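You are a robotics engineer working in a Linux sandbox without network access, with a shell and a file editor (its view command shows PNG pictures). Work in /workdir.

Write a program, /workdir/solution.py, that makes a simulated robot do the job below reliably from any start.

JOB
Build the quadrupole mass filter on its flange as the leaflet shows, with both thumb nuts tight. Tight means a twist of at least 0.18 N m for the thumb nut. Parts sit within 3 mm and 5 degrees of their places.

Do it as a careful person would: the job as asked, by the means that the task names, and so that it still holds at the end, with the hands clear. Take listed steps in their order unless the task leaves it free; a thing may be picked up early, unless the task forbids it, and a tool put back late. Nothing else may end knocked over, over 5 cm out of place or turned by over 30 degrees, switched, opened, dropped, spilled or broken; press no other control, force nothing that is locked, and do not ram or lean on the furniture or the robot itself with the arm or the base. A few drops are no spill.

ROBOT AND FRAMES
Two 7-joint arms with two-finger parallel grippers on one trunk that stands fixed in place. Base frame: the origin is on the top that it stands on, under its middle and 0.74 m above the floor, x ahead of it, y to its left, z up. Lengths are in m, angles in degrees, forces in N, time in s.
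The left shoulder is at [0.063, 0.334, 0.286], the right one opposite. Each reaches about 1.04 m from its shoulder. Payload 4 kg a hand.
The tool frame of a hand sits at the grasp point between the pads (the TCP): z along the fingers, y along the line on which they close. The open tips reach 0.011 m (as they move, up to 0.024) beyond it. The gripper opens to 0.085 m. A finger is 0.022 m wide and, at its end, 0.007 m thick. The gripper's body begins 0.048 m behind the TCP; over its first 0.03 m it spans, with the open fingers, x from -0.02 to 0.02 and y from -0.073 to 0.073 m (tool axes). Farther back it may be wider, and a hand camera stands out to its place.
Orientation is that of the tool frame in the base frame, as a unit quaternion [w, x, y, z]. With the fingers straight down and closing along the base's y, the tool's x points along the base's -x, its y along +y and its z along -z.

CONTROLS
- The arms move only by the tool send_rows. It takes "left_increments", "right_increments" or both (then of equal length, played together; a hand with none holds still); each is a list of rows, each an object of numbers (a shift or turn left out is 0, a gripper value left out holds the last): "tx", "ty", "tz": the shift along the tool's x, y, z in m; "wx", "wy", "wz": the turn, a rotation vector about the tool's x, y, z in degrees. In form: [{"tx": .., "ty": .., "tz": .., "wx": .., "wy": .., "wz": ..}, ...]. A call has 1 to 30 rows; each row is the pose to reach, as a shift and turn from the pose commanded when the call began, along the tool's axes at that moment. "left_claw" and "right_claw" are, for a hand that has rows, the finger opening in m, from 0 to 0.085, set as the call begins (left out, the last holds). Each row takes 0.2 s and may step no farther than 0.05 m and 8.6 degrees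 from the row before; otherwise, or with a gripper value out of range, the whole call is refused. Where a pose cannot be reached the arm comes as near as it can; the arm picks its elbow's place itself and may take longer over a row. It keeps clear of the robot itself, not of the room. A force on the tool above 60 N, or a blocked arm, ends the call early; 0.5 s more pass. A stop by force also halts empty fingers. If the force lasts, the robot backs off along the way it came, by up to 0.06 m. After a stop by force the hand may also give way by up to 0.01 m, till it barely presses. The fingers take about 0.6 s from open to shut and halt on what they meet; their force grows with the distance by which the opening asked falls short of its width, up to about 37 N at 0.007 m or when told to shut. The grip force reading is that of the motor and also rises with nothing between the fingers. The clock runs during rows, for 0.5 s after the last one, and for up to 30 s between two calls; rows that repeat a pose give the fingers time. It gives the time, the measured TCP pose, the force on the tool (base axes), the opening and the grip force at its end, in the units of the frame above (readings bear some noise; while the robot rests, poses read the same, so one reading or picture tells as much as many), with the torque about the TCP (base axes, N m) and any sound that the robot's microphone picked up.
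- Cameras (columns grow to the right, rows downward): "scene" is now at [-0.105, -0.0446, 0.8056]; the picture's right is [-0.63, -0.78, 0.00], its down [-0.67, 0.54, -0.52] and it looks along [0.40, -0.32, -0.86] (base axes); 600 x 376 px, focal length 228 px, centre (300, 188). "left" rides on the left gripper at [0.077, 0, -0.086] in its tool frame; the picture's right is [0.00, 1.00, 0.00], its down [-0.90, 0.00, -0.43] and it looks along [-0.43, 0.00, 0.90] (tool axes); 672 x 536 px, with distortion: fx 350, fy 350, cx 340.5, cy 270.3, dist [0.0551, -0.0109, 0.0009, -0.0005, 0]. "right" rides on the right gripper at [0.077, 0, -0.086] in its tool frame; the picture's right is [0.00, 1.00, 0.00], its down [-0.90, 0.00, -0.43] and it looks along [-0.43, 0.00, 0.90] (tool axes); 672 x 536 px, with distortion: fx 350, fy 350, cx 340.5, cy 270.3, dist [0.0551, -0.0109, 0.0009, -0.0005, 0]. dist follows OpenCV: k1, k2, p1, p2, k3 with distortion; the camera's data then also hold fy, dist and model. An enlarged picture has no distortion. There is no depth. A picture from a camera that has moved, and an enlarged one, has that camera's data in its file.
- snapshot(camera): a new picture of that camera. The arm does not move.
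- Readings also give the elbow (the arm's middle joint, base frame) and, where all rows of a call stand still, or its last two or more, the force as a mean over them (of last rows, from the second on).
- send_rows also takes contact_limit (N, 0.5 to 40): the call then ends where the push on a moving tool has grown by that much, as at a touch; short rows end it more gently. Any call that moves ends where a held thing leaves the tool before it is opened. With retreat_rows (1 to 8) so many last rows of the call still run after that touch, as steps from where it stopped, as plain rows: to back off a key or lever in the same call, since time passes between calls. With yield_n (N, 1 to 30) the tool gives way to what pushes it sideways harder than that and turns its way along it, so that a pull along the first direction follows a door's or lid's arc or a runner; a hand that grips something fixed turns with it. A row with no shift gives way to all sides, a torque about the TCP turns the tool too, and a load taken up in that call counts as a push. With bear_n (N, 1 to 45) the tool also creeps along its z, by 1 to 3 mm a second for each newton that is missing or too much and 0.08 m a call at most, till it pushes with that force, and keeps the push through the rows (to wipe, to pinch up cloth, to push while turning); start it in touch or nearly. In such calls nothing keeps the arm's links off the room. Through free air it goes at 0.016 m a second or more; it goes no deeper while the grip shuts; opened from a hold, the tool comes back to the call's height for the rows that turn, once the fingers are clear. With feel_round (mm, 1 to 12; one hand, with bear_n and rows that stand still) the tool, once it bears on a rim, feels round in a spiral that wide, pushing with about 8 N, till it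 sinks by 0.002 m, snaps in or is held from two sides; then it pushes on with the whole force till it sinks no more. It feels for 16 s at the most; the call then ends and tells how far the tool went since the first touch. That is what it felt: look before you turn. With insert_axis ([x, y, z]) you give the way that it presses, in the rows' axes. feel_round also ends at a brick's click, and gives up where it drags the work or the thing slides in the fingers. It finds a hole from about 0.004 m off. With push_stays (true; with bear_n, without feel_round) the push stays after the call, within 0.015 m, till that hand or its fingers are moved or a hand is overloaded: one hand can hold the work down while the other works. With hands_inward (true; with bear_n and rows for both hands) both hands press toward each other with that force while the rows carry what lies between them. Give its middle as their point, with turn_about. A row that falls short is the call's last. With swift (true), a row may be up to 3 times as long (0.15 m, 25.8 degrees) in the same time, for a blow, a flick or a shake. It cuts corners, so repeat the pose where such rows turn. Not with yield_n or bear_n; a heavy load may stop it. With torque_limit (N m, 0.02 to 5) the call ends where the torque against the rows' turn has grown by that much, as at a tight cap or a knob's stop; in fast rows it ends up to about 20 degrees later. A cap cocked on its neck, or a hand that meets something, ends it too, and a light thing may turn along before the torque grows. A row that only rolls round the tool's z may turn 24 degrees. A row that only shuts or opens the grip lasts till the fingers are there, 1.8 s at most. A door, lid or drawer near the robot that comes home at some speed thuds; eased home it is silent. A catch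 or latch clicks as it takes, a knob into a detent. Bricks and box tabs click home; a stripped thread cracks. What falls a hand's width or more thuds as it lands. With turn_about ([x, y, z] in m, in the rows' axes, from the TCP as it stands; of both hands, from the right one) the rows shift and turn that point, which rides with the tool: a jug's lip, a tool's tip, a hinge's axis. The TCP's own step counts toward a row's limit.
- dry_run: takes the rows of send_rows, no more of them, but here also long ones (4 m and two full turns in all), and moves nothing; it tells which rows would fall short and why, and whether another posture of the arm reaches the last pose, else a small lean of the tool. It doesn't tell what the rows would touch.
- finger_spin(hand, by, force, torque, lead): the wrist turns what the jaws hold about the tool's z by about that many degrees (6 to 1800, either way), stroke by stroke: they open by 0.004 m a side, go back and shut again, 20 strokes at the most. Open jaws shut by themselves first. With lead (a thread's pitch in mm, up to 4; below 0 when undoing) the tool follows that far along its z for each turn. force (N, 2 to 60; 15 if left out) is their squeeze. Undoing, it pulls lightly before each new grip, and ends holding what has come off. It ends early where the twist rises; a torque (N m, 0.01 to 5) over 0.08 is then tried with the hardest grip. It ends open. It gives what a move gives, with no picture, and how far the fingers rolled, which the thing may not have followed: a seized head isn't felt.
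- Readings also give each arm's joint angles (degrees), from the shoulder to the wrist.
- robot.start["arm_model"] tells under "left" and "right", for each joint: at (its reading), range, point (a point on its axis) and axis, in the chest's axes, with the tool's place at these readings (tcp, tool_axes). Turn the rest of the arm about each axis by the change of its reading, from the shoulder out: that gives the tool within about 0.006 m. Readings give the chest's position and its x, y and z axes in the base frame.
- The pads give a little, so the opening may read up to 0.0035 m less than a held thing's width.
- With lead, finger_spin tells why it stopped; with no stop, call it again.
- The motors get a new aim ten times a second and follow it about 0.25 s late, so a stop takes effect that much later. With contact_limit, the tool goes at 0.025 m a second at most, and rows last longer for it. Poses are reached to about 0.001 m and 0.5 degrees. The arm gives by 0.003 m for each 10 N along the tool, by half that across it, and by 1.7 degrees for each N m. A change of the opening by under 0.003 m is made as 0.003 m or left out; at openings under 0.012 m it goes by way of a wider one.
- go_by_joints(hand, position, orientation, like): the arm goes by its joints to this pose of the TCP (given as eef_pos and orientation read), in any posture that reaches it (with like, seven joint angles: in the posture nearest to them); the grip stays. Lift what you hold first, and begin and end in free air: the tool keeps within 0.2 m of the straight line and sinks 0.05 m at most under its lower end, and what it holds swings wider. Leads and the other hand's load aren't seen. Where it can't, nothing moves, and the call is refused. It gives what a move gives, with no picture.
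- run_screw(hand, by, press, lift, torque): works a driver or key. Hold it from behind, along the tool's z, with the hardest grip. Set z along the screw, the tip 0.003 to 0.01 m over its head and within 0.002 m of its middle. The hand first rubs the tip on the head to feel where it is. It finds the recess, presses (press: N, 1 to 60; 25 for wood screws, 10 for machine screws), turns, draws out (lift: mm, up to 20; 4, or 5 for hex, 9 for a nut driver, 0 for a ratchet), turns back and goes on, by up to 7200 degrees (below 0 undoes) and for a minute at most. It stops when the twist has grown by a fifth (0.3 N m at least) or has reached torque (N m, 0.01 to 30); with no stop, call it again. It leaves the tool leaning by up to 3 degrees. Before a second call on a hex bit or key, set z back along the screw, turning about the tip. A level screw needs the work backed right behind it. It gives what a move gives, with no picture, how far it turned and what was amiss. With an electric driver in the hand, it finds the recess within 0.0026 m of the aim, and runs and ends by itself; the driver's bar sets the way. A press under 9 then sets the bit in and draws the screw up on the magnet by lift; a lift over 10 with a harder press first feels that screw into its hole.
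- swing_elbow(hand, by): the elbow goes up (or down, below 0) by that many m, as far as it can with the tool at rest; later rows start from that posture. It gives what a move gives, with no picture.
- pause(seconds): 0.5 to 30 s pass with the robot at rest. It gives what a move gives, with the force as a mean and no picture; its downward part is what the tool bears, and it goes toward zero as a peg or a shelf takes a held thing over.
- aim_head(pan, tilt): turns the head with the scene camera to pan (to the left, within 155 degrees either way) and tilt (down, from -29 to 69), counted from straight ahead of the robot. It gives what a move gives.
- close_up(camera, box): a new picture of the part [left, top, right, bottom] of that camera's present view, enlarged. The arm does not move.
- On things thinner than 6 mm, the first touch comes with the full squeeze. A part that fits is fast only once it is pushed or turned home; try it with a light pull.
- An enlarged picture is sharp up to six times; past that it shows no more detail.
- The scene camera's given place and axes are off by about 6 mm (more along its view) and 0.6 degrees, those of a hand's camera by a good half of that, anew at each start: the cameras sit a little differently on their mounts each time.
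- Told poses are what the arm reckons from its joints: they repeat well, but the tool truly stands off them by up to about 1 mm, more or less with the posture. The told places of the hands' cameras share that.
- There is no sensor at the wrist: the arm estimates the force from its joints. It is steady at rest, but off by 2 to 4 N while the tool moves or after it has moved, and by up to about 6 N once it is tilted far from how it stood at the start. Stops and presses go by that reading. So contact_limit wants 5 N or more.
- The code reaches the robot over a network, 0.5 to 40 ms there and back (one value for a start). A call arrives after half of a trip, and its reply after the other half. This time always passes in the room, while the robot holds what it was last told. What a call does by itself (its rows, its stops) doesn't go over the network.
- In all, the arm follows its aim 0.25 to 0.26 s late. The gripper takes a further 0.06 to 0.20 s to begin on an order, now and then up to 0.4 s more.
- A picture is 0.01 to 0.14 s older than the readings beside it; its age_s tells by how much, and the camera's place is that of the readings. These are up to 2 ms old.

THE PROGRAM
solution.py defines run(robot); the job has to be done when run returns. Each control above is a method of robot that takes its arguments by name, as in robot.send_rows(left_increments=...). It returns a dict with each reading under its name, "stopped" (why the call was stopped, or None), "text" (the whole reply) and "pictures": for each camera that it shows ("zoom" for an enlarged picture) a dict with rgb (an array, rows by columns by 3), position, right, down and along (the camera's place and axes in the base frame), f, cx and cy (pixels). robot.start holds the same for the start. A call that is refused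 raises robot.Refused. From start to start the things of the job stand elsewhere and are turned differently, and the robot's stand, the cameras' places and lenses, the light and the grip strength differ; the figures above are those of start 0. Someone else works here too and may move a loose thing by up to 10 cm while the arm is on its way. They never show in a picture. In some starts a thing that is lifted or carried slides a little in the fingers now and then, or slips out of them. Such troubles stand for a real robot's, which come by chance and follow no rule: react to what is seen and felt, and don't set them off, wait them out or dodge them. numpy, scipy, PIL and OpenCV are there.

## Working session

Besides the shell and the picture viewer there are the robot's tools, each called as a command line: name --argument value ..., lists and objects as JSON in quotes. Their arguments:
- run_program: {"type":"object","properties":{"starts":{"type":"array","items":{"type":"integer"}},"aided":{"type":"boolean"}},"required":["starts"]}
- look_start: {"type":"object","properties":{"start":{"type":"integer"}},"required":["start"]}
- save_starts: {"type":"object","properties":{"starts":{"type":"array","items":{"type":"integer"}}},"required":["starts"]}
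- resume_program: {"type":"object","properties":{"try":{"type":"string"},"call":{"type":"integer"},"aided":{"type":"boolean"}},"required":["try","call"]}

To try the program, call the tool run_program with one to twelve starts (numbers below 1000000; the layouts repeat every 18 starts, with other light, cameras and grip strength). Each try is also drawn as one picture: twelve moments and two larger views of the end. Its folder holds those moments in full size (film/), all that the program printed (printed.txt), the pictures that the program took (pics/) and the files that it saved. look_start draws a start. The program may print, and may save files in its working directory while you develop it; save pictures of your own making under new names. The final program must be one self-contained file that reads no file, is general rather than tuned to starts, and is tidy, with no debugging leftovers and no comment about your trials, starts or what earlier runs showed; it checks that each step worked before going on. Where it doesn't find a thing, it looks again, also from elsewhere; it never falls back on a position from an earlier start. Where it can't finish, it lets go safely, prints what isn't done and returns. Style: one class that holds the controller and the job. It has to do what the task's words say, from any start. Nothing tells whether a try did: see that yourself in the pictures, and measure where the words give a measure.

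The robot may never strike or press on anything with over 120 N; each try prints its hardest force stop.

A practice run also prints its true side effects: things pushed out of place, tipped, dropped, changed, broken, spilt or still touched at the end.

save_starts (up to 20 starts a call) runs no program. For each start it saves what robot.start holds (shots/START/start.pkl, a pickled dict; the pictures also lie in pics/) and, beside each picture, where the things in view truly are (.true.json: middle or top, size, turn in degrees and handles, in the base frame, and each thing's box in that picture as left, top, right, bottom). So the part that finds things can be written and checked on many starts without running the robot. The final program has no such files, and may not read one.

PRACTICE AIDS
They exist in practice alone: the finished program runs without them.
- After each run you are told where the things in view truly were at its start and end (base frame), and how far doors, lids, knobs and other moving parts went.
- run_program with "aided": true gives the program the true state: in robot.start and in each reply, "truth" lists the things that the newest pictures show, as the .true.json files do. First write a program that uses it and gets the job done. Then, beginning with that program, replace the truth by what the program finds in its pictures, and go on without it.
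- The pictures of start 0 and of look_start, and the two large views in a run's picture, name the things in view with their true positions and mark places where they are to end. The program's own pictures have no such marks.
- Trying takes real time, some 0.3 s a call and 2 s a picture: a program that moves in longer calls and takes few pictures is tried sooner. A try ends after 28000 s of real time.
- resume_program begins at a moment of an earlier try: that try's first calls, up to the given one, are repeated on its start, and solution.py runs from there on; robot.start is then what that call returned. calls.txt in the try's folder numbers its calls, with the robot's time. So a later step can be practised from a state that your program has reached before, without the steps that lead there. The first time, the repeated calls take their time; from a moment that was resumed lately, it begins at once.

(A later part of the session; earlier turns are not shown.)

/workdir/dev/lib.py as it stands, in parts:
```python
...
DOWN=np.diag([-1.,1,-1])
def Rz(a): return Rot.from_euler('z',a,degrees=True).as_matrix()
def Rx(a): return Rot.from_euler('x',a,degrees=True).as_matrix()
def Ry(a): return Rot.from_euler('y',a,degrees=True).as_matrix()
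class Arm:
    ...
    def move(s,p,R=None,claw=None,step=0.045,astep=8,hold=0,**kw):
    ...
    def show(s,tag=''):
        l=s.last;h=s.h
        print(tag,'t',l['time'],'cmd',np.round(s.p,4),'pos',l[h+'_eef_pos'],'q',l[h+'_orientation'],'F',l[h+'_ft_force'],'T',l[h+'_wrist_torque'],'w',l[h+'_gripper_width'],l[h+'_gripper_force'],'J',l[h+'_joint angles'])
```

View /workdir/view/a.png

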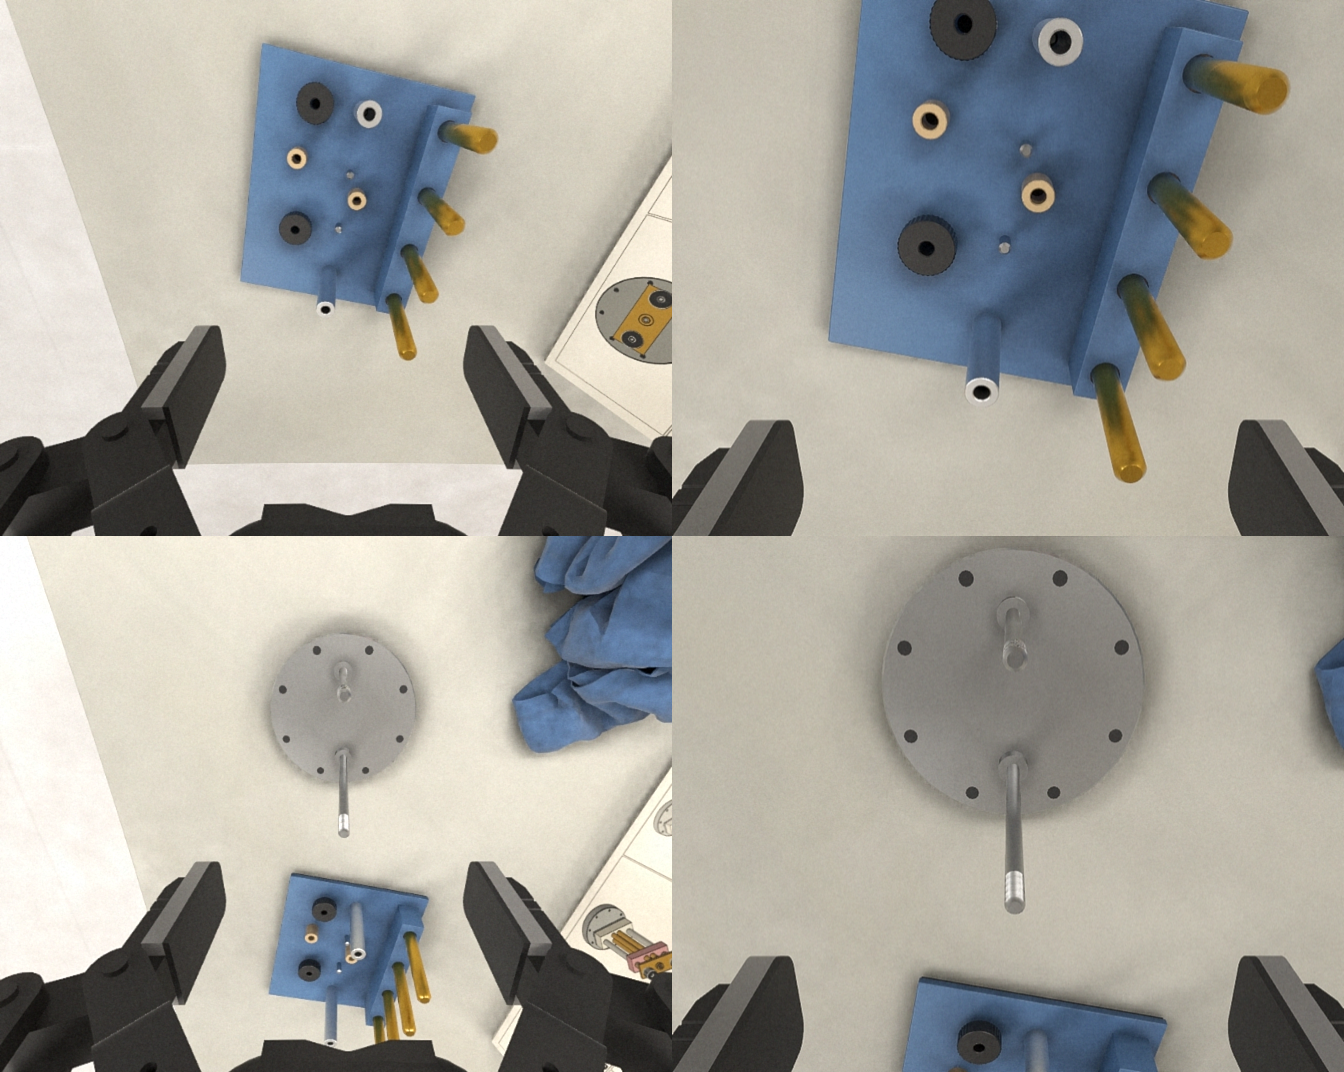

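run_program --starts '[0]' --aided true

```text
start 0: the program ran to its end; ended at 12 s after 16 calls; force stops 0; side effects: none; picture: runs/004_start0/film.png
truly, at the start (base frame, m): entrance lens middle [0.038, -0.2, 0.018], turned -4.0 degrees; white pole collar middle [0.159, -0.225, 0.024], turned -173.0 degrees; pink pole collar middle [0.163, -0.133, 0.022], turned -4.0 degrees; exit lens middle [0.043, -0.124, 0.02], turned -4.0 degrees; pole rod middle [0.601, -0.121, 0.058], turned -12.0 degrees; pole rod middle [0.644, -0.13, 0.058], turned -12.0 degrees; pole rod middle [0.687, -0.139, 0.058], turned -12.0 degrees; pole rod middle [0.73, -0.149, 0.058], turned -12.0 degrees; long sleeve middle [0.589, -0.176, 0.04], turned -12.0 degrees; short spacer middle [0.651, -0.18, 0.016], turned 15.0 degrees; long sleeve middle [0.718, -0.203, 0.04], turned -12.0 degrees; short spacer middle [0.62, -0.224, 0.016], turned -159.0 degrees; thumb nut middle [0.584, -0.21, 0.016], turned 80.0 degrees; thumb nut middle [0.674, -0.229, 0.016], turned -6.0 degrees; quadrupole leaflet middle [0.637, 0.151, 0.133], turned -13.0 degrees; pole board middle [0.654, -0.19, 0.019], turned -12.0 degrees
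truly, at the end (base frame, m): entrance lens middle [0.038, -0.2, 0.018], turned -4.0 degrees; white pole collar middle [0.159, -0.225, 0.024], turned -173.0 degrees; pink pole collar middle [0.163, -0.133, 0.022], turned -4.0 degrees; exit lens middle [0.043, -0.124, 0.02], turned -4.0 degrees; pole rod middle [0.601, -0.121, 0.058], turned -12.0 degrees; pole rod middle [0.644, -0.13, 0.058], turned -12.0 degrees; pole rod middle [0.687, -0.139, 0.058], turned -12.0 degrees; pole rod middle [0.73, -0.149, 0.058], turned -12.0 degrees; long sleeve middle [0.589, -0.176, 0.04], turned -12.0 degrees; short spacer middle [0.651, -0.18, 0.016], turned 15.0 degrees; long sleeve middle [0.718, -0.203, 0.04], turned -12.0 degrees; short spacer middle [0.62, -0.224, 0.016], turned -159.0 degrees; thumb nut middle [0.584, -0.21, 0.016], turned 80.0 degrees; thumb nut middle [0.674, -0.229, 0.016], turned -6.0 degrees; quadrupole flange middle [0.38, -0.19, 0.077], turned 0.0 degrees; pole board middle [0.654, -0.19, 0.019], turned -12.0 degrees
28.3, 82.6, -114.6]
 t 11.8 cmd [ 0.38 -0.27  0.16] pos [0.3795, -0.27, 0.1598] q [0.244, -0.663, 0.666, 0.241] F [2.3, 1.4, 1.7] T [-0.38, 0.41, 0.07] w 0.0852 0.0 J [-28.2, 26.0, -5.7, 122.7, -42.0, 57.0, -36.1]
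[{'name': 'entrance lens', 'centre': [0.038, -0.2, 0.018], 'size': [0.092, 0.04, 0.003], 'yaw': -4.0, 'tilt': 0, 'foot_top_z': [0.016, 0.019]}, {'name': 'white pole collar', 'centre': [0.159, -0.225, 0.024], 'size': [0.092, 0.04, 0.016], 'yaw': -173.0, 'tilt': 0, 'foot_top_z': [0.016, 0.032]}, {'name': 'pink pole collar', 'centre': [0.163, -0.133, 0.022], 'size': [0.092, 0.04, 0.012], 'yaw': -4.0, 'tilt': 0, 'foot_top_z': [0.016, 0.028]}, {'name': 'exit lens', 'centre': [0.043, -0.124, 0.02], 'size': [0.092, 0.04, 0.007], 'yaw': -4.0, 'tilt': 0, 'foot_top_z': [0.016, 0.023]}, {'name': 'pole rod', 'centre': [0.601, -0.121, 0.058], 'size': [0.012, 0.012, 0.1], 'yaw': -12.0, 'tilt': 0, 'foot_top_z': [0.008, 0.108]}, {'name': 'pole rod', 'centre': [0.644, -0.13, 0.058], 'size': [0.012, 0.012, 0.1], 'yaw': -12.0, 'tilt': 0, 'foot_top_z': [0.008, 0.108]}, {'name': 'pole rod', 'centre': [0.687, -0.139, 0.058], 'size': [0.012, 0.012, 0.1], 'yaw': -12.0, 'tilt': 0, 'foot_top_z': [0.008, 0.108]}, {'name': 'pole rod', 'centre': [0.73, -0.149, 0.058], 'size': [0.012, 0.012, 0.1], 'yaw': -12.0, 'tilt': 0, 'foot_top_z': [0.008, 0.108]}, {'name': 'long sleeve', 'centre': [0.589, -0.176, 0.04], 'size': [0.014, 0.013, 0.064], 'yaw': -12.0, 'tilt': 0, 'foot_top_z': [0.008, 0.072]}, {'name': 'short spacer', 'centre': [0.651, -0.18, 0.016], 'size': [0.014, 0.013, 0.015], 'yaw': 15.0, 'tilt': 0, 'foot_top_z': [0.008, 0.023]}, {'name': 'long sleeve', 'centre': [0.718, -0.203, 0.04], 'size': [0.014, 0.013, 0.064], 'yaw': -12.0, 'tilt': 0, 'foot_top_z': [0.008, 0.072]}, {'name': 'short spacer', 'centre': [0.62, -0.224, 0.016], 'size': [0.014, 0.013, 0.015], 'yaw': -159.0, 'tilt': 0, 'foot_top_z': [0.008, 0.023]}, {'name': 'thumb nut', 'centre': [0.584, -0.21, 0.016], 'size': [0.025, 0.024, 0.015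], 'yaw': 80.0, 'tilt': 0, 'foot_top_z': [0.008, 0.023]}, {'name': 'thumb nut', 'centre': [0.674, -0.229, 0.016], 'size': [0.025, 0.024, 0.015], 'yaw': -6.0, 'tilt': 0, 'foot_top_z': [0.008, 0.023]}, {'name': 'quadrupole flange', 'centre': [0.38, -0.19, 0.077], 'size': [0.12, 0.12, 0.153], 'yaw': 0.0, 'tilt': 0, 'foot_top_z': [0.0, 0.153]}, {'name': 'pole board', 'centre': [0.654, -0.19, 0.019], 'size': [0.184, 0.152, 0.038], 'yaw': -12.0, 'tilt': 0, 'foot_top_z': [0.0, 0.038]}]
```

```bash
cd /workdir; ls runs/004_start0/pics/*.png; python3 -c "
import cv2,numpy as np,glob
fs=sorted(glob.glob('runs/004_start0/pics/*.png'))[3:]
ims=[cv2.resize(cv2.imread(f),(672,536))[::-1,::-1] for f in fs]
m=np.vstack([np.hstack([ims[6],ims[5]]),np.hstack([ims[4],ims[3]])])
cv2.imwrite('view/a.png',m)
m=np.vstack([np.hstack([ims[0],ims[7]]),np.hstack([ims[9],ims[10]])])
cv2.imwrite('view/b.png',m)
"
```

```text
runs/004_start0/pics/000_left.png
runs/004_start0/pics/000_right.png
runs/004_start0/pics/000_scene.png
runs/004_start0/pics/005_right.png
runs/004_start0/pics/007_right.png
runs/004_start0/pics/008_zoom.png
runs/004_start0/pics/009_zoom.png
runs/004_start0/pics/010_zoom.png
runs/004_start0/pics/011_zoom.png
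runs/004_start0/pics/012_zoom.png
runs/004_start0/pics/014_right.png
runs/004_start0/pics/015_zoom.png
runs/004_start0/pics/016_zoom.png
runs/004_start0/pics/017_zoom.png
```

View /workdir/view/a.png

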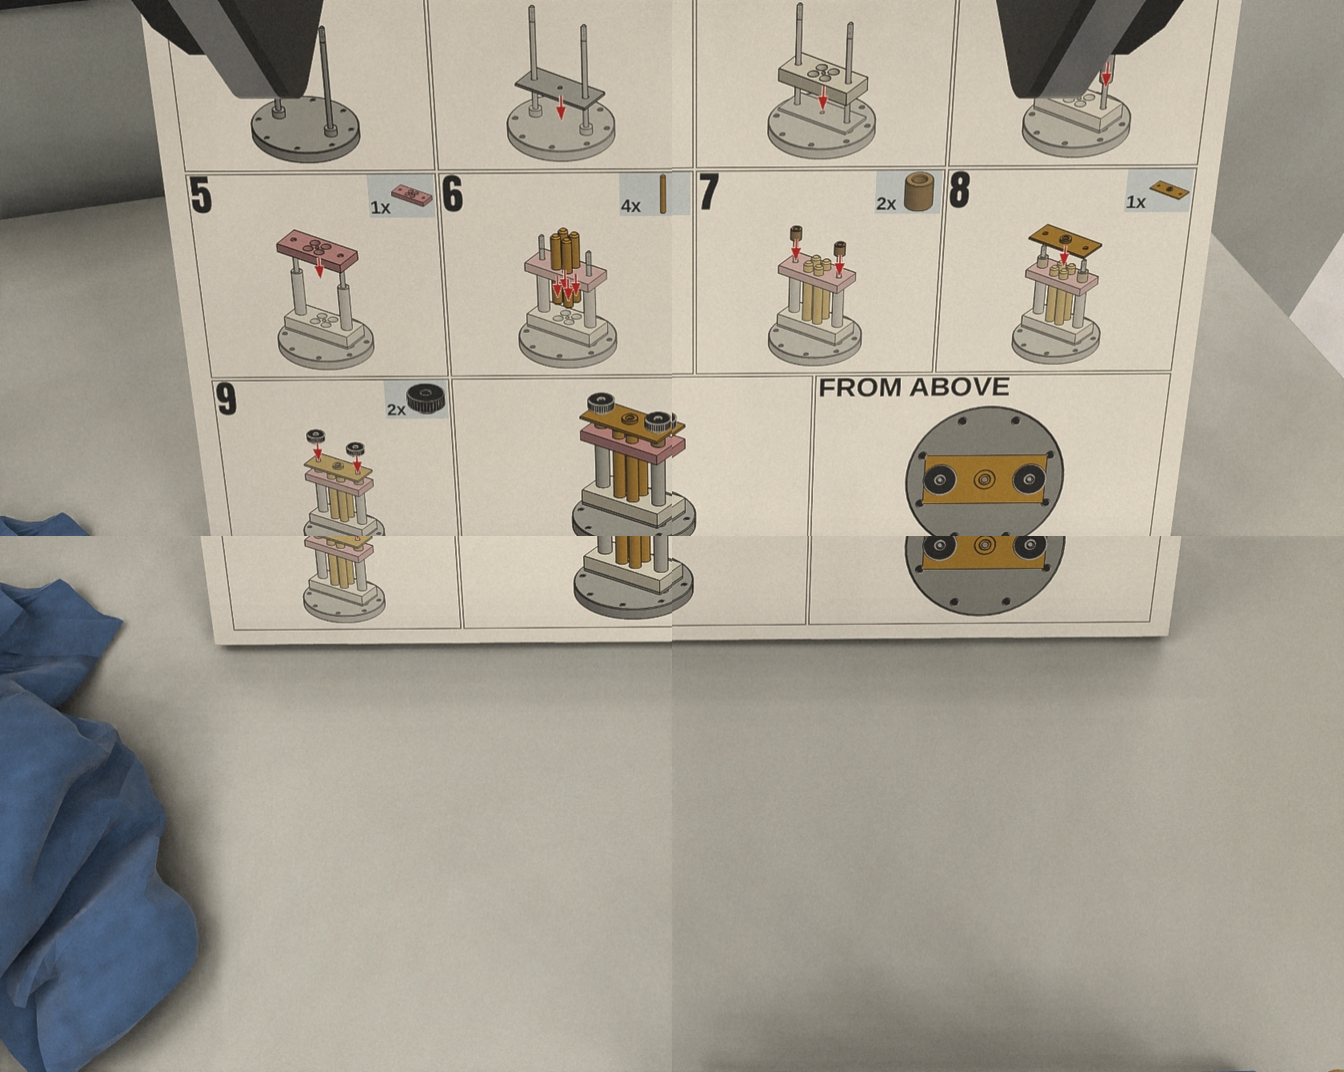

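View /workdir/view/b.png

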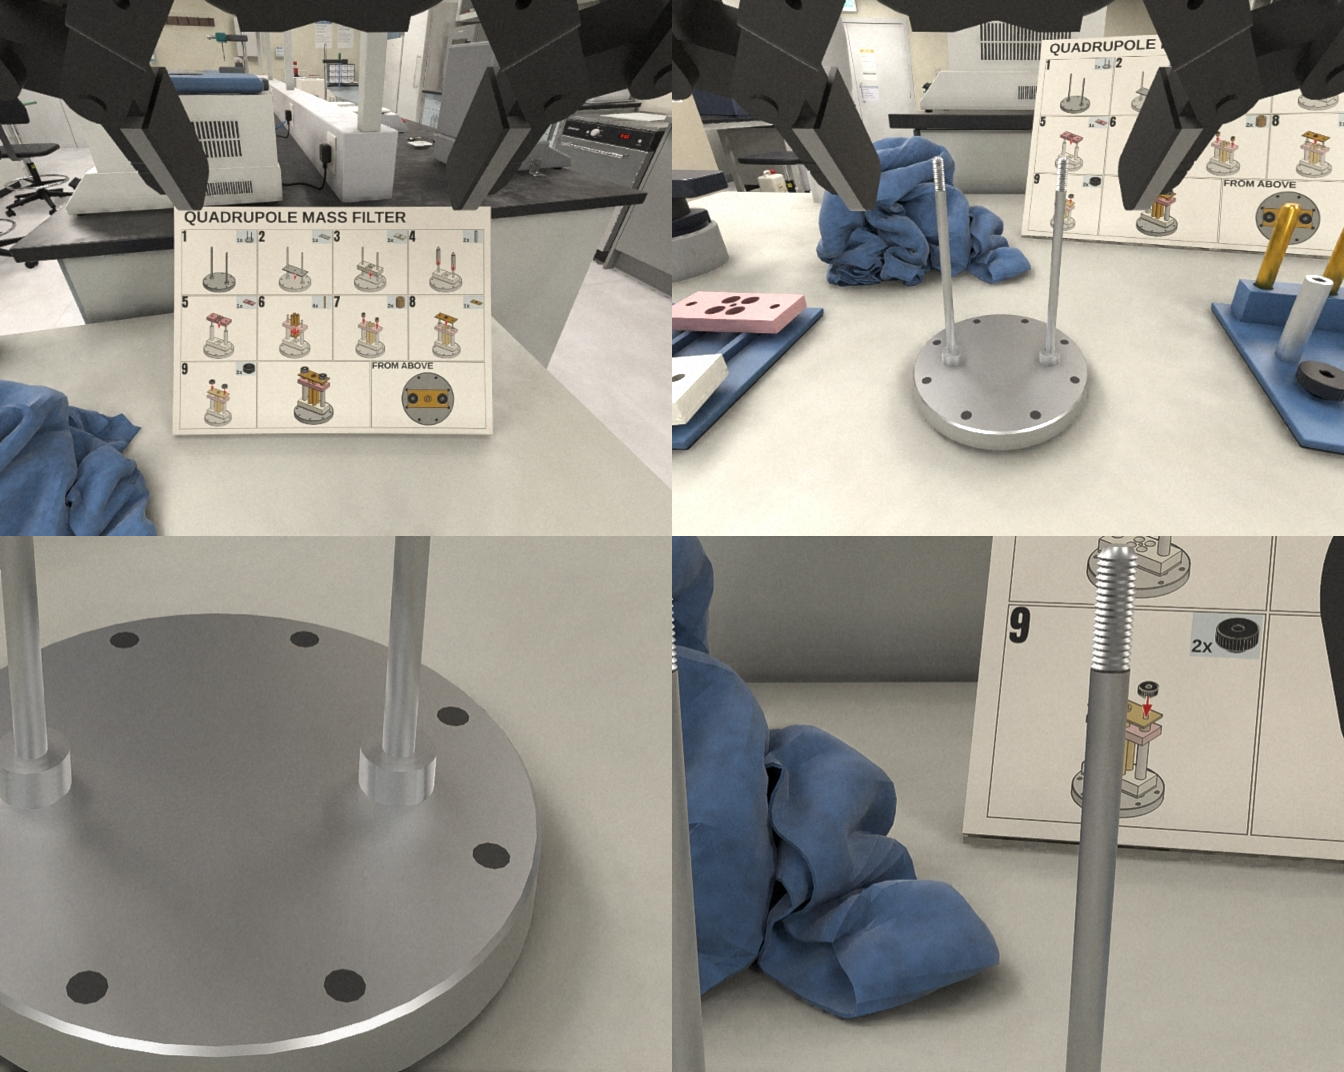

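```bash
cd /workdir
cat dev/lib.py > solution.py; cat >> solution.py <<'EOF'
def dry(A,p,R,claw=None):
    up=np.array(p)+[0,0,0.1]
    rows=[]
    for q in (up,np.array(p)):
        d=A.R.T@(q-A.p); w=Rot.from_matrix(A.R.T@R).as_rotvec(degrees=True)
        rows.append(dict(zip(['tx','ty','tz','wx','wy','wz'],map(float,np.r_[d,w]))))
    a={A.h+'_increments':rows}
    if claw is not None: a[A.h+'_claw']=claw
    try: r=A.r.dry_run(**a)
    except A.r.Refused as e: return 'REF '+str(e)
    return r['text']
def run(robot):
    A=Arm(robot); L=Arm(robot,'left')
    A.move([0.35,-0.62,0.35]); A.show()
    L.move([0.3,-0.1,0.3],claw=0.05); L.show()
    L.move([0.15,-0.17,0.2]); L.show()
    r=robot.snapshot(camera='left'); r=robot.snapshot(camera='scene')
    print(r.keys())
    for y in (-0.19,-0.2,-0.21,-0.22,-0.235):
        print('y',y,dry(L,[0.049,y,0.033],DOWN,0.05))
    for t in (20,30,40,50):
        print('tilt',t,dry(L,[0.049+0.035+0.02*np.sin(np.radians(t)),-0.235,0.033],Ry(t)@DOWN,0.05))
    for t in (0,15,30):
        print('yaw90',t,dry(L,[0.049,-0.235,0.04],Rx(-t)@Rz(-90)@DOWN,0.0))
    L.move([0.12,-0.18,0.13]); L.show()
    r=robot.snapshot(camera='left')
    r=robot.close_up(camera='left',box=[150,0,520,300])
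    L.move([0.16,-0.16,0.13],Rx(-25)@Rz(-90)@DOWN); L.show()
    r=robot.snapshot(camera='left'); r=robot.snapshot(camera='scene')
    r=robot.close_up(camera='scene',box=[230,150,380,300])
EOF
```

```text
(no output)
```

run_program --starts '[13]' --aided true

```text
start 13: the program ran to its end; ended at 11 s after 24 calls; force stops 0; side effects: none; picture: runs/005_start13/film.png
truly, at the start (base frame, m): entrance lens middle [0.049, -0.235, 0.018], turned 0.0 degrees; white pole collar middle [0.177, -0.256, 0.022], turned 54.0 degrees; pink pole collar middle [0.169, -0.159, 0.022], turned 0.0 degrees; exit lens middle [0.049, -0.159, 0.02], turned 0.0 degrees; pole rod middle [0.581, -0.128, 0.058], turned 3.0 degrees; pole rod middle [0.625, -0.126, 0.058], turned 3.0 degrees; pole rod middle [0.669, -0.123, 0.058], turned 3.0 degrees; pole rod middle [0.713, -0.12, 0.058], turned 3.0 degrees; long sleeve middle [0.584, -0.184, 0.04], turned 3.0 degrees; short spacer middle [0.659, -0.184, 0.016], turned 70.0 degrees; long sleeve middle [0.716, -0.176, 0.04], turned 3.0 degrees; short spacer middle [0.656, -0.227, 0.016], turned 45.0 degrees; thumb nut middle [0.613, -0.234, 0.016], turned 3.0 degrees; thumb nut middle [0.694, -0.23, 0.016], turned 3.0 degrees; blue lab t-shirt middle [0.267, 0.042, 0.044], its own corners (two of the hem, then the upper outer ends) [[0.276, -0.052, 0.004], [0.248, 0.052, 0.002], [0.396, -0.038, 0.012], [0.208, -0.027, 0.001]], the middle of its top edge [0.3, 0.153, 0.004], 12% lying open; quadrupole flange middle [0.38, -0.19, 0.077], turned 0.0 degrees
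truly, at the end (base frame, m): entrance lens middle [0.049, -0.235, 0.018], turned 0.0 degrees; white pole collar middle [0.177, -0.256, 0.022], turned 54.0 degrees; pink pole collar middle [0.169, -0.159, 0.022], turned 0.0 degrees; exit lens middle [0.049, -0.159, 0.02], turned 0.0 degrees; pole rod middle [0.581, -0.128, 0.058], turned 3.0 degrees; pole rod middle [0.625, -0.126, 0.058], turned 3.0 degrees; pole rod middle [0.669, -0.123, 0.058], turned 3.0 degrees; pole rod middle [0.713, -0.12, 0.058], turned 3.0 degrees; long sleeve middle [0.584, -0.184, 0.04], turned 3.0 degrees; short spacer middle [0.659, -0.184, 0.016], turned 70.0 degrees; long sleeve middle [0.716, -0.176, 0.04], turned 3.0 degrees; short spacer middle [0.656, -0.227, 0.016], turned 45.0 degrees; thumb nut middle [0.613, -0.234, 0.016], turned 3.0 degrees; thumb nut middle [0.694, -0.23, 0.016], turned 3.0 degrees; lens board middle [0.109, -0.197, 0.008], turned 0.0 degrees; blue lab t-shirt middle [0.267, 0.042, 0.044], its own corners (two of the hem, then the upper outer ends) [[0.276, -0.052, 0.004], [0.248, 0.052, 0.002], [0.396, -0.038, 0.012], [0.208, -0.027, 0.001]], the middle of its top edge [0.3, 0.153, 0.004], 12% lying open
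 t 2.5 cmd [ 0.35 -0.62  0.35] pos [0.3502, -0.6196, 0.3499] q [0.0, 0.0, 1.0, 0.0] F [0.0, -1.4, 0.9] T [0.11, 0.06, -0.07] w 0.0853 0.0 J [90.0, -55.5, 65.1, 84.6, 54.6, 113.5, 170.0]
 t 4.4 cmd [ 0.3 -0.1  0.3] pos [0.3003, -0.0995, 0.2998] q [0.0, -0.001, 1.0, 0.0] F [1.2, 1.4, -1.6] T [-0.1, 0.3, -0.11] w 0.0505 0.0 J [47.4, 27.5, -21.9, 73.8, 10.1, 80.5, 111.2]
 t 6.0 cmd [ 0.15 -0.17  0.2 ] pos [0.1501, -0.1692, 0.1997] q [0.001, -0.001, 1.0, 0.001] F [3.1, 3.6, -1.1] T [-0.54, 0.53, -0.15] w 0.0505 0.1 J [66.8, 34.0, -21.5, 82.5, 13.0, 66.0, 89.7]
dict_keys(['stopped', 'text', 'taken', 'truth', 'pictures'])
y -0.19 every row is in reach
y -0.2 every row is in reach
y -0.21 every row is in reach
y -0.22 left hand would fall short: row 1, 2 (row 1: the arm would meet the other arm; short by 0.023 m and 0.0 degrees; no clear posture reaches the last pose from here; it does with the tool turned by [-15.0, 0.0, 0.0] degrees about the base axes)
y -0.235 left hand would fall short: row 1, 2 (row 1: the arm would meet the robot's body; short by 0.046 m and 0.0 degrees; no clear posture reaches the last pose from here; it does with the tool turned by [-30.0, 0.0, 0.0] degrees about the base axes)
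tilt 20 left hand would fall short: row 1, 2 (row 1: the arm would meet the other arm; short by 0.008 m and 1.0 degrees; no clear posture reaches the last pose from here; it does with the tool turned by [-14.0, 0.0, 5.0] degrees about the base axes)
tilt 30 left hand would fall short: row 2 (row 2: the arm would meet the other arm; short by 0.101 m and 1.0 degrees; no clear posture reaches the last pose from here; it does with the tool turned by [-13.0, 0.0, 8.0] degrees about the base axes)
tilt 40 every row is in reach
tilt 50 every row is in reach
yaw90 0 left hand would fall short: row 1, 2 (row 1: the arm would meet the other arm; short by 0.022 m and 15.0 degrees; no clear posture reaches the last pose from here; it does with the tool turned by [-11.0, -11.0, 0.0] degrees about the base axes)
yaw90 15 every row is in reach
yaw90 30 every row is in reach
 t 7.3 cmd [ 0.12 -0.18  0.13] pos [0.1198, -0.1787, 0.1298] q [0.0, 0.0, 1.0, 0.001] F [1.4, 2.0, -1.8] T [-0.27, 0.25, 0.0] w 0.0505 0.0 J [70.8, 39.4, -20.6, 87.2, 15.6, 56.3, 84.1]
 t 11.1 cmd [ 0.16 -0.16  0.13] pos [0.1597, -0.1595, 0.1302] q [0.154, 0.691, 0.69, -0.153] F [0.5, 1.1, -0.3] T [-0.16, 0.07, -0.17] w 0.0505 0.0 J [46.4, 32.3, -38.9, 116.4, 50.2, 18.2, 148.1]
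```

```bash
cd /workdir; cat > dev/mont.py <<'EOF'
import sys,cv2,numpy as np,glob
# mont.py out cols width files...
out,cols,w=sys.argv[1],int(sys.argv[2]),int(sys.argv[3])
ims=[]
for f in sys.argv[4:]:
    im=cv2.imread(f); h=int(w*0.8)
    s=min(w/im.shape[1],h/im.shape[0]); im=cv2.resize(im,None,fx=s,fy=s,interpolation=cv2.INTER_AREA if s<1 else cv2.INTER_CUBIC)
    c=np.zeros((h,w,3),np.uint8); im=im[:h,:w]; c[:im.shape[0],:im.shape[1]]=im
    cv2.putText(c,f.split('/')[-1][:-4],(4,14),0,0.5,(0,0,255),1); ims.append(c)
while len(ims)%cols: ims.append(np.zeros_like(ims[0]))
cv2.imwrite(out,np.vstack([np.hstack(ims[i:i+cols]) for i in range(0,len(ims),cols)]))
EOF
python3 dev/mont.py view/a.png 2 640 $(ls runs/005_start13/pics/*.png | tail -n +4 | sed -n '3,5p;7p')
```

```text
(no output)
```

View /workdir/view/a.png

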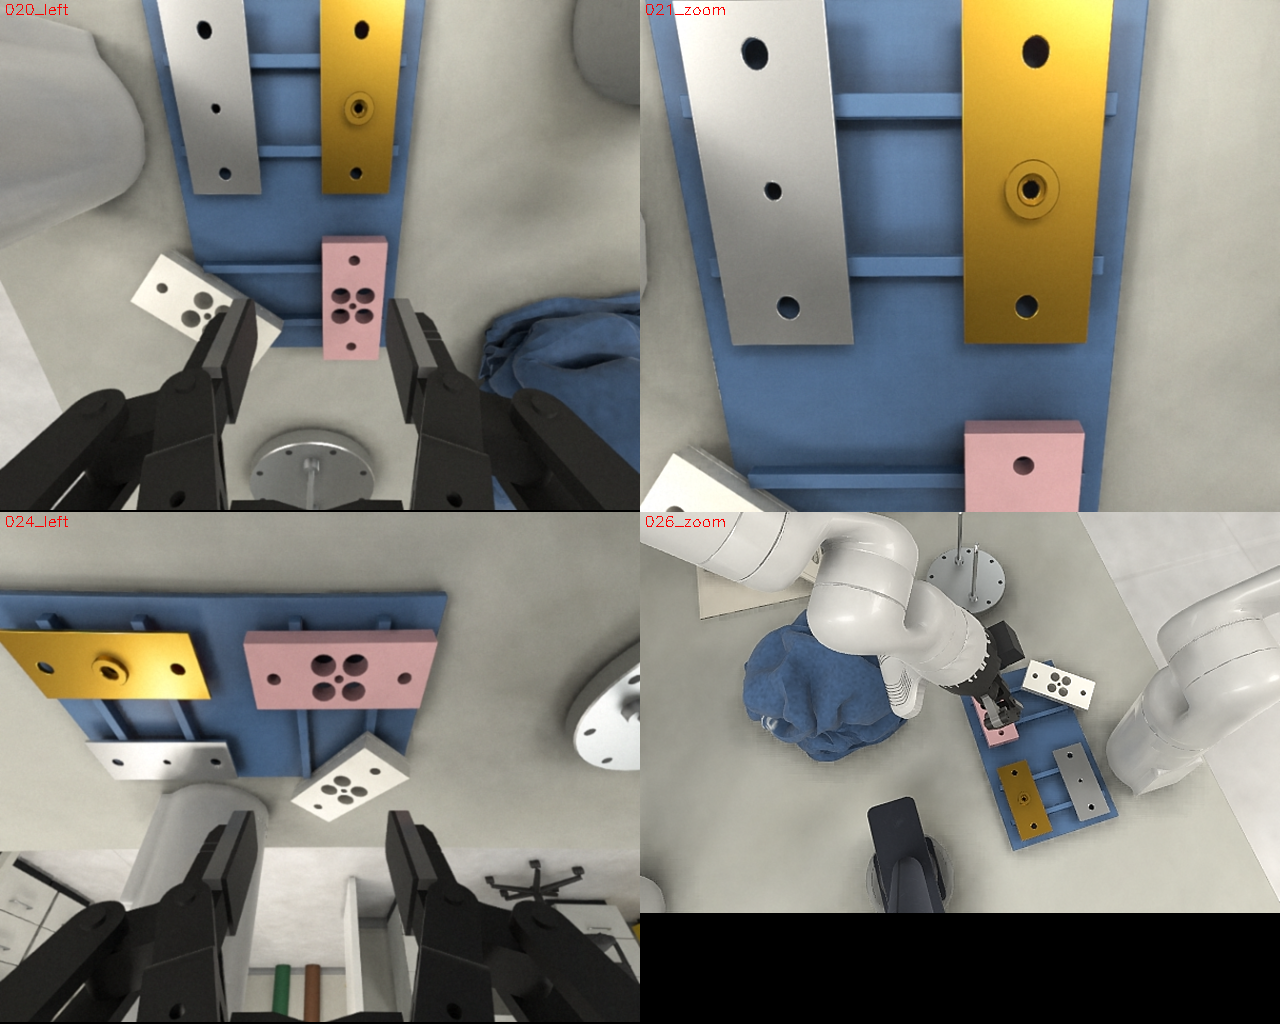

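```bash
cd /workdir; cat dev/lib.py > solution.py; cat >> solution.py <<'EOF'
def dry(A,ps,R,claw=None):
    rows=[]
    for q in ps:
        d=A.R.T@(np.array(q)-A.p); w=Rot.from_matrix(A.R.T@R).as_rotvec(degrees=True)
        rows.append(dict(zip(['tx','ty','tz','wx','wy','wz'],map(float,np.r_[d,w]))))
    a={A.h+'_increments':rows}
    if claw is not None: a[A.h+'_claw']=claw
    try: r=A.r.dry_run(**a)
    except A.r.Refused as e: return 'REF '+str(e)
    return r['text']
import re
def limit(L,x,R,claw,z=0.033):
    ys=np.arange(-0.19,-0.262,-0.003)
    t=dry(L,[[x,y,z] for y in ys],R,claw)
    m=re.search(r'short: row (\d+)',t)
    if not m: return 'all'
    k=int(m.group(1))
    return '%.3f%s'%(ys[k-1]+0.003,'O' if 'other arm' in t else 'B' if 'body' in t else '?'+t[40:120])
def run(robot):
    A=Arm(robot); L=Arm(robot,'left')
    A.move([0.45,-0.55,0.35]); A.show()
    L.move([0.3,-0.1,0.3],claw=0.046); L.show()
    L.move([0.1,-0.17,0.12]); L.show()
    for p in ([0.45,-0.55,0.35],[0.6,-0.33,0.35],[0.1,-0.85,0.35]):
        A.move(p); A.show()
        for roll in (0,8):
            for t in (0,15,25,35):
                print('roll',roll,'tilt',t,[limit(L,0.049+dx+0.016*np.sin(np.radians(t)),Rx(-roll)@Ry(t)@DOWN,0.046) for dx in (0,0.02,0.036)])
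EOF
```

```text
(no output)
```

run_program --starts '[4]' --aided true

```text
start 4: the program ran to its end; ended at 17 s after 78 calls; force stops 0; side effects: none; picture: runs/006_start4/film.png
truly, at the start (base frame, m): entrance lens middle [0.047, -0.225, 0.018], turned 2.0 degrees; white pole collar middle [0.167, -0.222, 0.024], turned 2.0 degrees; pink pole collar middle [0.165, -0.146, 0.022], turned 2.0 degrees; exit lens middle [0.045, -0.149, 0.02], turned 2.0 degrees; pole rod middle [0.597, -0.125, 0.058], turned -8.0 degrees; pole rod middle [0.64, -0.131, 0.058], turned -8.0 degrees; pole rod middle [0.684, -0.137, 0.058], turned -8.0 degrees; pole rod middle [0.727, -0.143, 0.058], turned -8.0 degrees; long sleeve middle [0.589, -0.18, 0.04], turned -8.0 degrees; short spacer middle [0.648, -0.162, 0.016], turned 80.0 degrees; long sleeve middle [0.72, -0.198, 0.04], turned -8.0 degrees; short spacer middle [0.648, -0.217, 0.016], turned 101.0 degrees; thumb nut middle [0.591, -0.22, 0.016], turned 32.0 degrees; thumb nut middle [0.688, -0.246, 0.016], turned -8.0 degrees; quadrupole leaflet middle [0.678, 0.034, 0.133], turned 1.0 degrees; pole board middle [0.654, -0.189, 0.019], turned -8.0 degrees
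truly, at the end (base frame, m): entrance lens middle [0.047, -0.225, 0.018], turned 2.0 degrees; pink pole collar middle [0.165, -0.146, 0.022], turned 2.0 degrees; exit lens middle [0.045, -0.149, 0.02], turned 2.0 degrees; pole rod middle [0.597, -0.125, 0.058], turned -8.0 degrees; pole rod middle [0.64, -0.131, 0.058], turned -8.0 degrees; pole rod middle [0.684, -0.137, 0.058], turned -8.0 degrees; pole rod middle [0.727, -0.143, 0.058], turned -8.0 degrees; long sleeve middle [0.589, -0.18, 0.04], turned -8.0 degrees; short spacer middle [0.648, -0.162, 0.016], turned 80.0 degrees; long sleeve middle [0.72, -0.198, 0.04], turned -8.0 degrees; short spacer middle [0.648, -0.217, 0.016], turned 101.0 degrees; thumb nut middle [0.591, -0.22, 0.016], turned 32.0 degrees; thumb nut middle [0.688, -0.246, 0.016], turned -8.0 degrees; lens board middle [0.106, -0.186, 0.008], turned 2.0 degrees; blue lab t-shirt middle [0.267, 0.042, 0.044], its own corners (two of the hem, then the upper outer ends) [[0.276, -0.052, 0.004], [0.248, 0.052, 0.002], [0.396, -0.038, 0.012], [0.208, -0.027, 0.001]], the middle of its top edge [0.3, 0.153, 0.004], 12% lying open; quadrupole flange middle [0.38, -0.19, 0.077], turned 0.0 degrees
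 t 1.2 cmd [ 0.45 -0.55  0.35] pos [0.4499, -0.5503, 0.3497] q [-0.001, -0.001, 1.0, 0.002] F [0.3, 2.8, -0.5] T [-0.46, 0.02, -0.04] w 0.0851 0.1 J [5.5, 24.0, 55.7, 77.2, -19.7, 89.0, -131.8]
 t 3.7 cmd [ 0.3 -0.1  0.3] pos [0.3009, -0.1003, 0.3003] q [0.0, 0.0, 1.0, 0.0] F [-0.7, 0.3, 0.0] T [-0.14, 0.01, -0.15] w 0.0465 0.1 J [47.2, 27.7, -22.4, 73.6, 10.4, 80.6, 111.0]
 t 5.8 cmd [ 0.1  -0.17  0.12] pos [0.1006, -0.17, 0.1196] q [0.001, 0.0, 1.0, 0.0] F [-1.4, -0.5, -0.3] T [0.11, 0.06, -0.16] w 0.0465 0.1 J [72.7, 39.1, -20.6, 90.2, 16.1, 53.7, 81.4]
 t 6.5 cmd [ 0.45 -0.55  0.35] pos [0.4498, -0.5504, 0.3499] q [0.0, 0.0, 1.0, 0.0] F [0.5, 2.6, -0.5] T [-0.39, 0.03, -0.01] w 0.0851 0.0 J [5.7, 23.8, 55.8, 77.4, -19.5, 88.7, -131.9]
roll 0 tilt 0 ['-0.211B', '-0.211B', '-0.214B']
roll 0 tilt 15 ['-0.211B', '-0.214B', '-0.223B']
roll 0 tilt 25 ['-0.214B', '-0.223B', '-0.232B']
roll 0 tilt 35 ['-0.220B', '-0.229B', '-0.238B']
roll 8 tilt 0 ['-0.223B', '-0.223B', '-0.223B']
roll 8 tilt 15 ['-0.223B', '-0.226B', '-0.232B']
roll 8 tilt 25 ['-0.223B', '-0.229B', '-0.238B']
roll 8 tilt 35 ['-0.226B', '-0.232B', '-0.244B']
 t 10.1 cmd [ 0.6  -0.33  0.35] pos [0.6001, -0.3314, 0.351] q [0.0, 0.0, 1.0, 0.0] F [-0.5, 0.7, -0.7] T [-0.12, 0.04, -0.03] w 0.0851 0.0 J [21.9, 37.0, 50.5, 55.2, -27.9, 98.1, -162.1]
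roll 0 tilt 0 ['-0.211B', '-0.211B', '-0.214B']
roll 0 tilt 15 ['-0.211B', '-0.214B', '-0.223B']
roll 0 tilt 25 ['-0.214B', '-0.223B', '-0.232B']
roll 0 tilt 35 ['-0.220B', '-0.229B', '-0.238B']
roll 8 tilt 0 ['-0.223B', '-0.223B', '-0.223B']
roll 8 tilt 15 ['-0.223B', '-0.226B', '-0.232B']
roll 8 tilt 25 ['-0.223B', '-0.229B', '-0.238B']
roll 8 tilt 35 ['-0.226B', '-0.232B', '-0.244B']
 t 15.8 cmd [ 0.1  -0.85  0.35] pos [0.1011, -0.8501, 0.3508] q [0.0, 0.0, 1.0, -0.001] F [-0.8, 0.4, 0.1] T [-0.04, -0.14, 0.0] w 0.0851 0.1 J [-59.5, 35.2, 55.0, 60.4, -28.4, 96.7, -74.6]
roll 0 tilt 0 ['-0.211B', '-0.211B', '-0.214B']
roll 0 tilt 15 ['-0.211B', '-0.214B', '-0.223B']
roll 0 tilt 25 ['-0.214B', '-0.223B', '-0.232B']
roll 0 tilt 35 ['-0.220B', '-0.229B', '-0.238B']
roll 8 tilt 0 ['-0.223B', '-0.223B', '-0.223B']
roll 8 tilt 15 ['-0.223B', '-0.226B', '-0.232B']
roll 8 tilt 25 ['-0.223B', '-0.229B', '-0.238B']
roll 8 tilt 35 ['-0.226B', '-0.232B', '-0.244B']
```

```bash
cd /workdir; cat >> dev/lib.py <<'EOF'
CAM=np.array([0.077,0,-0.086]); ALONG=np.array([-0.43,0,0.903])
def campose(A):
    R=A.R; C=A.p+R@CAM
    M=np.array([R@[0,1,0],R@[-0.903,0,-0.43],R@ALONG]); return C,M
def zoom(A,P,half):
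    C,M=campose(A); q=M@(np.array(P)-C); u=340.5+350*q[0]/q[2]; v=270.3+350*q[1]/q[2]; h=max(350*half/q[2],45)
    u=np.clip(u,1.25*h,672-1.25*h); v=np.clip(v,h,536-h)
    return A.r.close_up(camera=A.h,box=[int(u-1.25*h),int(v-h),int(u+1.25*h),int(v+h)])
def lookat(A,P,R,dist,off=0):
    d=R@Ry(off)@ALONG
    A.move(np.array(P)-d*dist-R@CAM,R,hold=2)
EOF
cat dev/lib.py > solution.py; cat >> solution.py <<'EOF'
def run(robot):
    A=Arm(robot); L=Arm(robot,'left'); log=[]
    def Z(X,tag,P,half):
        r=zoom(X,P,half); log.append((tag,X.h,{k:v for k,v in X.last.items() if k!='truth'},r['pictures']['zoom']))
    F=[0.38,-0.19,0.014]
    L.move(L.p+[0,0,0.05]); L.move([0.35,0.3,0.4])
    for yaw,t,d in ((0,0,.32),(60,0,.32),(120,0,.32),(180,0,.32),(180,0,.4),(180,25,.32),(240,0,.32),(300,0,.32),(180,-15,.36),(180,0,.32)):
        lookat(A,F,Rz(yaw)@Ry(-t)@DOWN,d,10); A.show((yaw,t,d)); Z(A,'F',F,0.075)
    Z(A,'stud',[0.38-0.032,-0.19,0.15],0.01); Z(A,'stud',[0.38+0.032,-0.19,0.15],0.01)
    B=[0.654,-0.189,0.03]
    A.move([0.5,-0.19,0.25])
    for yaw,t in ((180,15),(90,0)):
        lookat(A,B,Rz(yaw)@Ry(-t)@DOWN,0.24,10); A.show(); Z(A,'B',B,0.11)
        for n,P,h in (('rod',[0.64,-0.131,0.07],0.045),('sleeve',[0.589,-0.18,0.05],0.03),('spacer',[0.648,-0.217,0.02],0.01),('nut',[0.688,-0.246,0.02],0.01)):
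            Z(A,n,P,h)
    A.move([0.5,-0.55,0.35],Rz(90)@DOWN)
    L.move([0.35,-0.1,0.3])
    for yaw,t,d in ((0,0,.32),(60,0,.32),(120,0,.32),(0,0,.4),(0,25,.32),(-40,0,.32),(0,0,.32)):
        lookat(L,F,Rz(yaw)@Ry(-t)@DOWN,d,10); L.show((yaw,t,d)); Z(L,'F',F,0.075)
    for P0,yaw,t in (([0.11,-0.18,0.02],0,20),([0.11,-0.18,0.02],-60,0)):
        lookat(L,P0,Rz(yaw)@Ry(-t)@DOWN,0.24,10); L.show(); Z(L,'LB',P0,0.13)
        for n,P in (('ent',[0.047,-0.225,0.019]),('white',[0.167,-0.222,0.032]),('pink',[0.165,-0.146,0.028]),('exit',[0.045,-0.149,0.019])):
            Z(L,n,P,0.05)
    pickle.dump(log,open('log.pkl','wb'))
EOF
```

```text
(no output)
```

run_program --starts '[4]'

```text
start 4: the program ran to its end; ended at 68 s after 65 calls; force stops 0; side effects: none; picture: runs/007_start4/film.png
truly, at the start (base frame, m): entrance lens middle [0.047, -0.225, 0.018], turned 2.0 degrees; white pole collar middle [0.167, -0.222, 0.024], turned 2.0 degrees; pink pole collar middle [0.165, -0.146, 0.022], turned 2.0 degrees; exit lens middle [0.045, -0.149, 0.02], turned 2.0 degrees; pole rod middle [0.597, -0.125, 0.058], turned -8.0 degrees; pole rod middle [0.64, -0.131, 0.058], turned -8.0 degrees; pole rod middle [0.684, -0.137, 0.058], turned -8.0 degrees; pole rod middle [0.727, -0.143, 0.058], turned -8.0 degrees; long sleeve middle [0.589, -0.18, 0.04], turned -8.0 degrees; short spacer middle [0.648, -0.162, 0.016], turned 80.0 degrees; long sleeve middle [0.72, -0.198, 0.04], turned -8.0 degrees; short spacer middle [0.648, -0.217, 0.016], turned 101.0 degrees; thumb nut middle [0.591, -0.22, 0.016], turned 32.0 degrees; thumb nut middle [0.688, -0.246, 0.016], turned -8.0 degrees; quadrupole leaflet middle [0.678, 0.034, 0.133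], turned 1.0 degrees; pole board middle [0.654, -0.189, 0.019], turned -8.0 degrees
truly, at the end (base frame, m): entrance lens middle [0.047, -0.225, 0.018], turned 2.0 degrees; white pole collar middle [0.167, -0.222, 0.024], turned 2.0 degrees; pink pole collar middle [0.165, -0.146, 0.022], turned 2.0 degrees; exit lens middle [0.045, -0.149, 0.02], turned 2.0 degrees; pole rod middle [0.597, -0.125, 0.058], turned -8.0 degrees; pole rod middle [0.64, -0.131, 0.058], turned -8.0 degrees; pole rod middle [0.684, -0.137, 0.058], turned -8.0 degrees; pole rod middle [0.727, -0.143, 0.058], turned -8.0 degrees; long sleeve middle [0.589, -0.18, 0.04], turned -8.0 degrees; short spacer middle [0.648, -0.162, 0.016], turned 80.0 degrees; long sleeve middle [0.72, -0.198, 0.04], turned -8.0 degrees; short spacer middle [0.648, -0.217, 0.016], turned 101.0 degrees; thumb nut middle [0.591, -0.22, 0.016], turned 32.0 degrees; thumb nut middle [0.688, -0.246, 0.016], turned -8.0 degrees; lens board middle [0.106, -0.186, 0.008], turned 2.0 degrees; blue lab t-shirt middle [0.267, 0.042, 0.044], its own corners (two of the hem, then the upper outer ends) [[0.276, -0.052, 0.004], [0.248, 0.052, 0.002], [0.396, -0.038, 0.012], [0.208, -0.027, 0.001]], the middle of its top edge [0.3, 0.153, 0.004], 12% lying open
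3.1, -43.0]
(180, 0, 0.32) t 28.8 cmd [ 0.3883 -0.19    0.2365] pos [0.3881, -0.1901, 0.2359] q [0.002, 1.0, 0.002, 0.001] F [-1.0, 1.3, -0.3] T [-0.19, -0.22, 0.07] w 0.0851 0.0 J [37.5, 11.1, 17.3, 108.4, -3.5, 60.9, -18.6]
 t 35.0 cmd [ 0.6791 -0.189   0.1738] pos [0.6779, -0.1892, 0.1732] q [0.001, 0.992, -0.001, -0.129] F [-0.9, 1.6, 0.8] T [-0.26, -0.34, 0.08] w 0.0851 0.1 J [11.2, 75.4, -34.6, 1.2, 31.1, 118.0, -13.2]
 t 38.6 cmd [ 0.654  -0.176   0.1753] pos [0.6543, -0.176, 0.1752] q [-0.001, 0.707, -0.707, 0.001] F [1.0, 1.4, 0.0] T [-0.17, 0.19, 0.01] w 0.0851 0.0 J [5.4, 49.5, -21.5, 57.4, 16.7, 75.7, -113.9]
(0, 0, 0.32) t 46.5 cmd [ 0.3717 -0.19    0.2365] pos [0.3723, -0.1897, 0.2366] q [0.0, 0.0, 1.0, 0.0] F [-0.3, 0.7, 0.9] T [-0.26, 0.09, 0.07] w 0.0851 0.0 J [48.6, 46.9, -26.1, 52.2, 18.9, 84.3, 110.9]
(60, 0, 0.32) t 49.1 cmd [ 0.3758 -0.1972  0.2365] pos [0.3763, -0.1969, 0.237] q [-0.001, -0.499, 0.866, 0.002] F [-1.5, 0.7, 0.7] T [-0.21, -0.07, 0.03] w 0.0851 0.0 J [53.5, 46.9, -13.9, 49.3, 10.0, 84.9, 56.1]
(120, 0, 0.32) t 51.7 cmd [ 0.3842 -0.1972  0.2365] pos [0.3843, -0.1971, 0.2371] q [0.0, 0.866, -0.5, -0.002] F [-1.0, -0.4, -0.5] T [-0.14, -0.09, -0.23] w 0.0851 0.0 J [57.5, 46.9, -1.9, 48.0, 1.3, 85.3, 1.1]
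(0, 0, 0.4) t 56.7 cmd [ 0.3503 -0.19    0.3136] pos [0.3502, -0.19, 0.3141] q [0.001, -0.002, 1.0, -0.001] F [0.3, -0.8, -0.1] T [0.21, 0.07, 0.04] w 0.0851 0.1 J [51.7, 44.2, -26.4, 42.7, 18.3, 95.8, 110.5]
(0, 25, 0.32) t 58.5 cmd [ 0.2784 -0.19    0.2121] pos [0.2788, -0.19, 0.2119] q [0.216, 0.0, 0.976, -0.002] F [-0.6, -0.1, 0.5] T [-0.06, 0.0, 0.01] w 0.0851 0.0 J [71.3, 36.5, -15.4, 80.0, 37.5, 66.4, 80.3]
(-40, 0, 0.32) t 60.7 cmd [ 0.3736 -0.1846  0.2365] pos [0.3738, -0.1846, 0.2361] q [-0.002, 0.341, 0.94, 0.001] F [-1.1, -0.2, 0.3] T [-0.15, -0.12, 0.0] w 0.0851 0.0 J [41.9, 50.4, -44.9, 52.7, 32.9, 87.4, 143.8]
(0, 0, 0.32) t 62.9 cmd [ 0.3717 -0.19    0.2365] pos [0.3719, -0.1902, 0.2367] q [-0.001, 0.0, 1.0, 0.0] F [-1.4, 0.1, -0.2] T [-0.24, -0.14, -0.13] w 0.0851 0.1 J [45.1, 49.0, -36.7, 51.7, 26.8, 86.1, 106.9]
 t 65.3 cmd [ 0.0725 -0.18    0.161 ] pos [0.0725, -0.1804, 0.1609] q [0.174, 0.001, 0.985, 0.002] F [0.0, -0.5, 0.6] T [-0.01, 0.07, 0.01] w 0.0851 0.1 J [83.4, 40.9, -29.1, 84.5, 40.2, 70.7, 55.0]
 t 68.2 cmd [ 0.1165 -0.1913  0.1653] pos [0.1169, -0.1912, 0.1657] q [0.0, 0.5, 0.866, -0.002] F [-0.8, 0.0, 0.0] T [-0.14, -0.07, -0.15] w 0.0851 0.0 J [56.2, 46.7, -52.2, 81.4, 37.6, 70.0, 127.8]
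```

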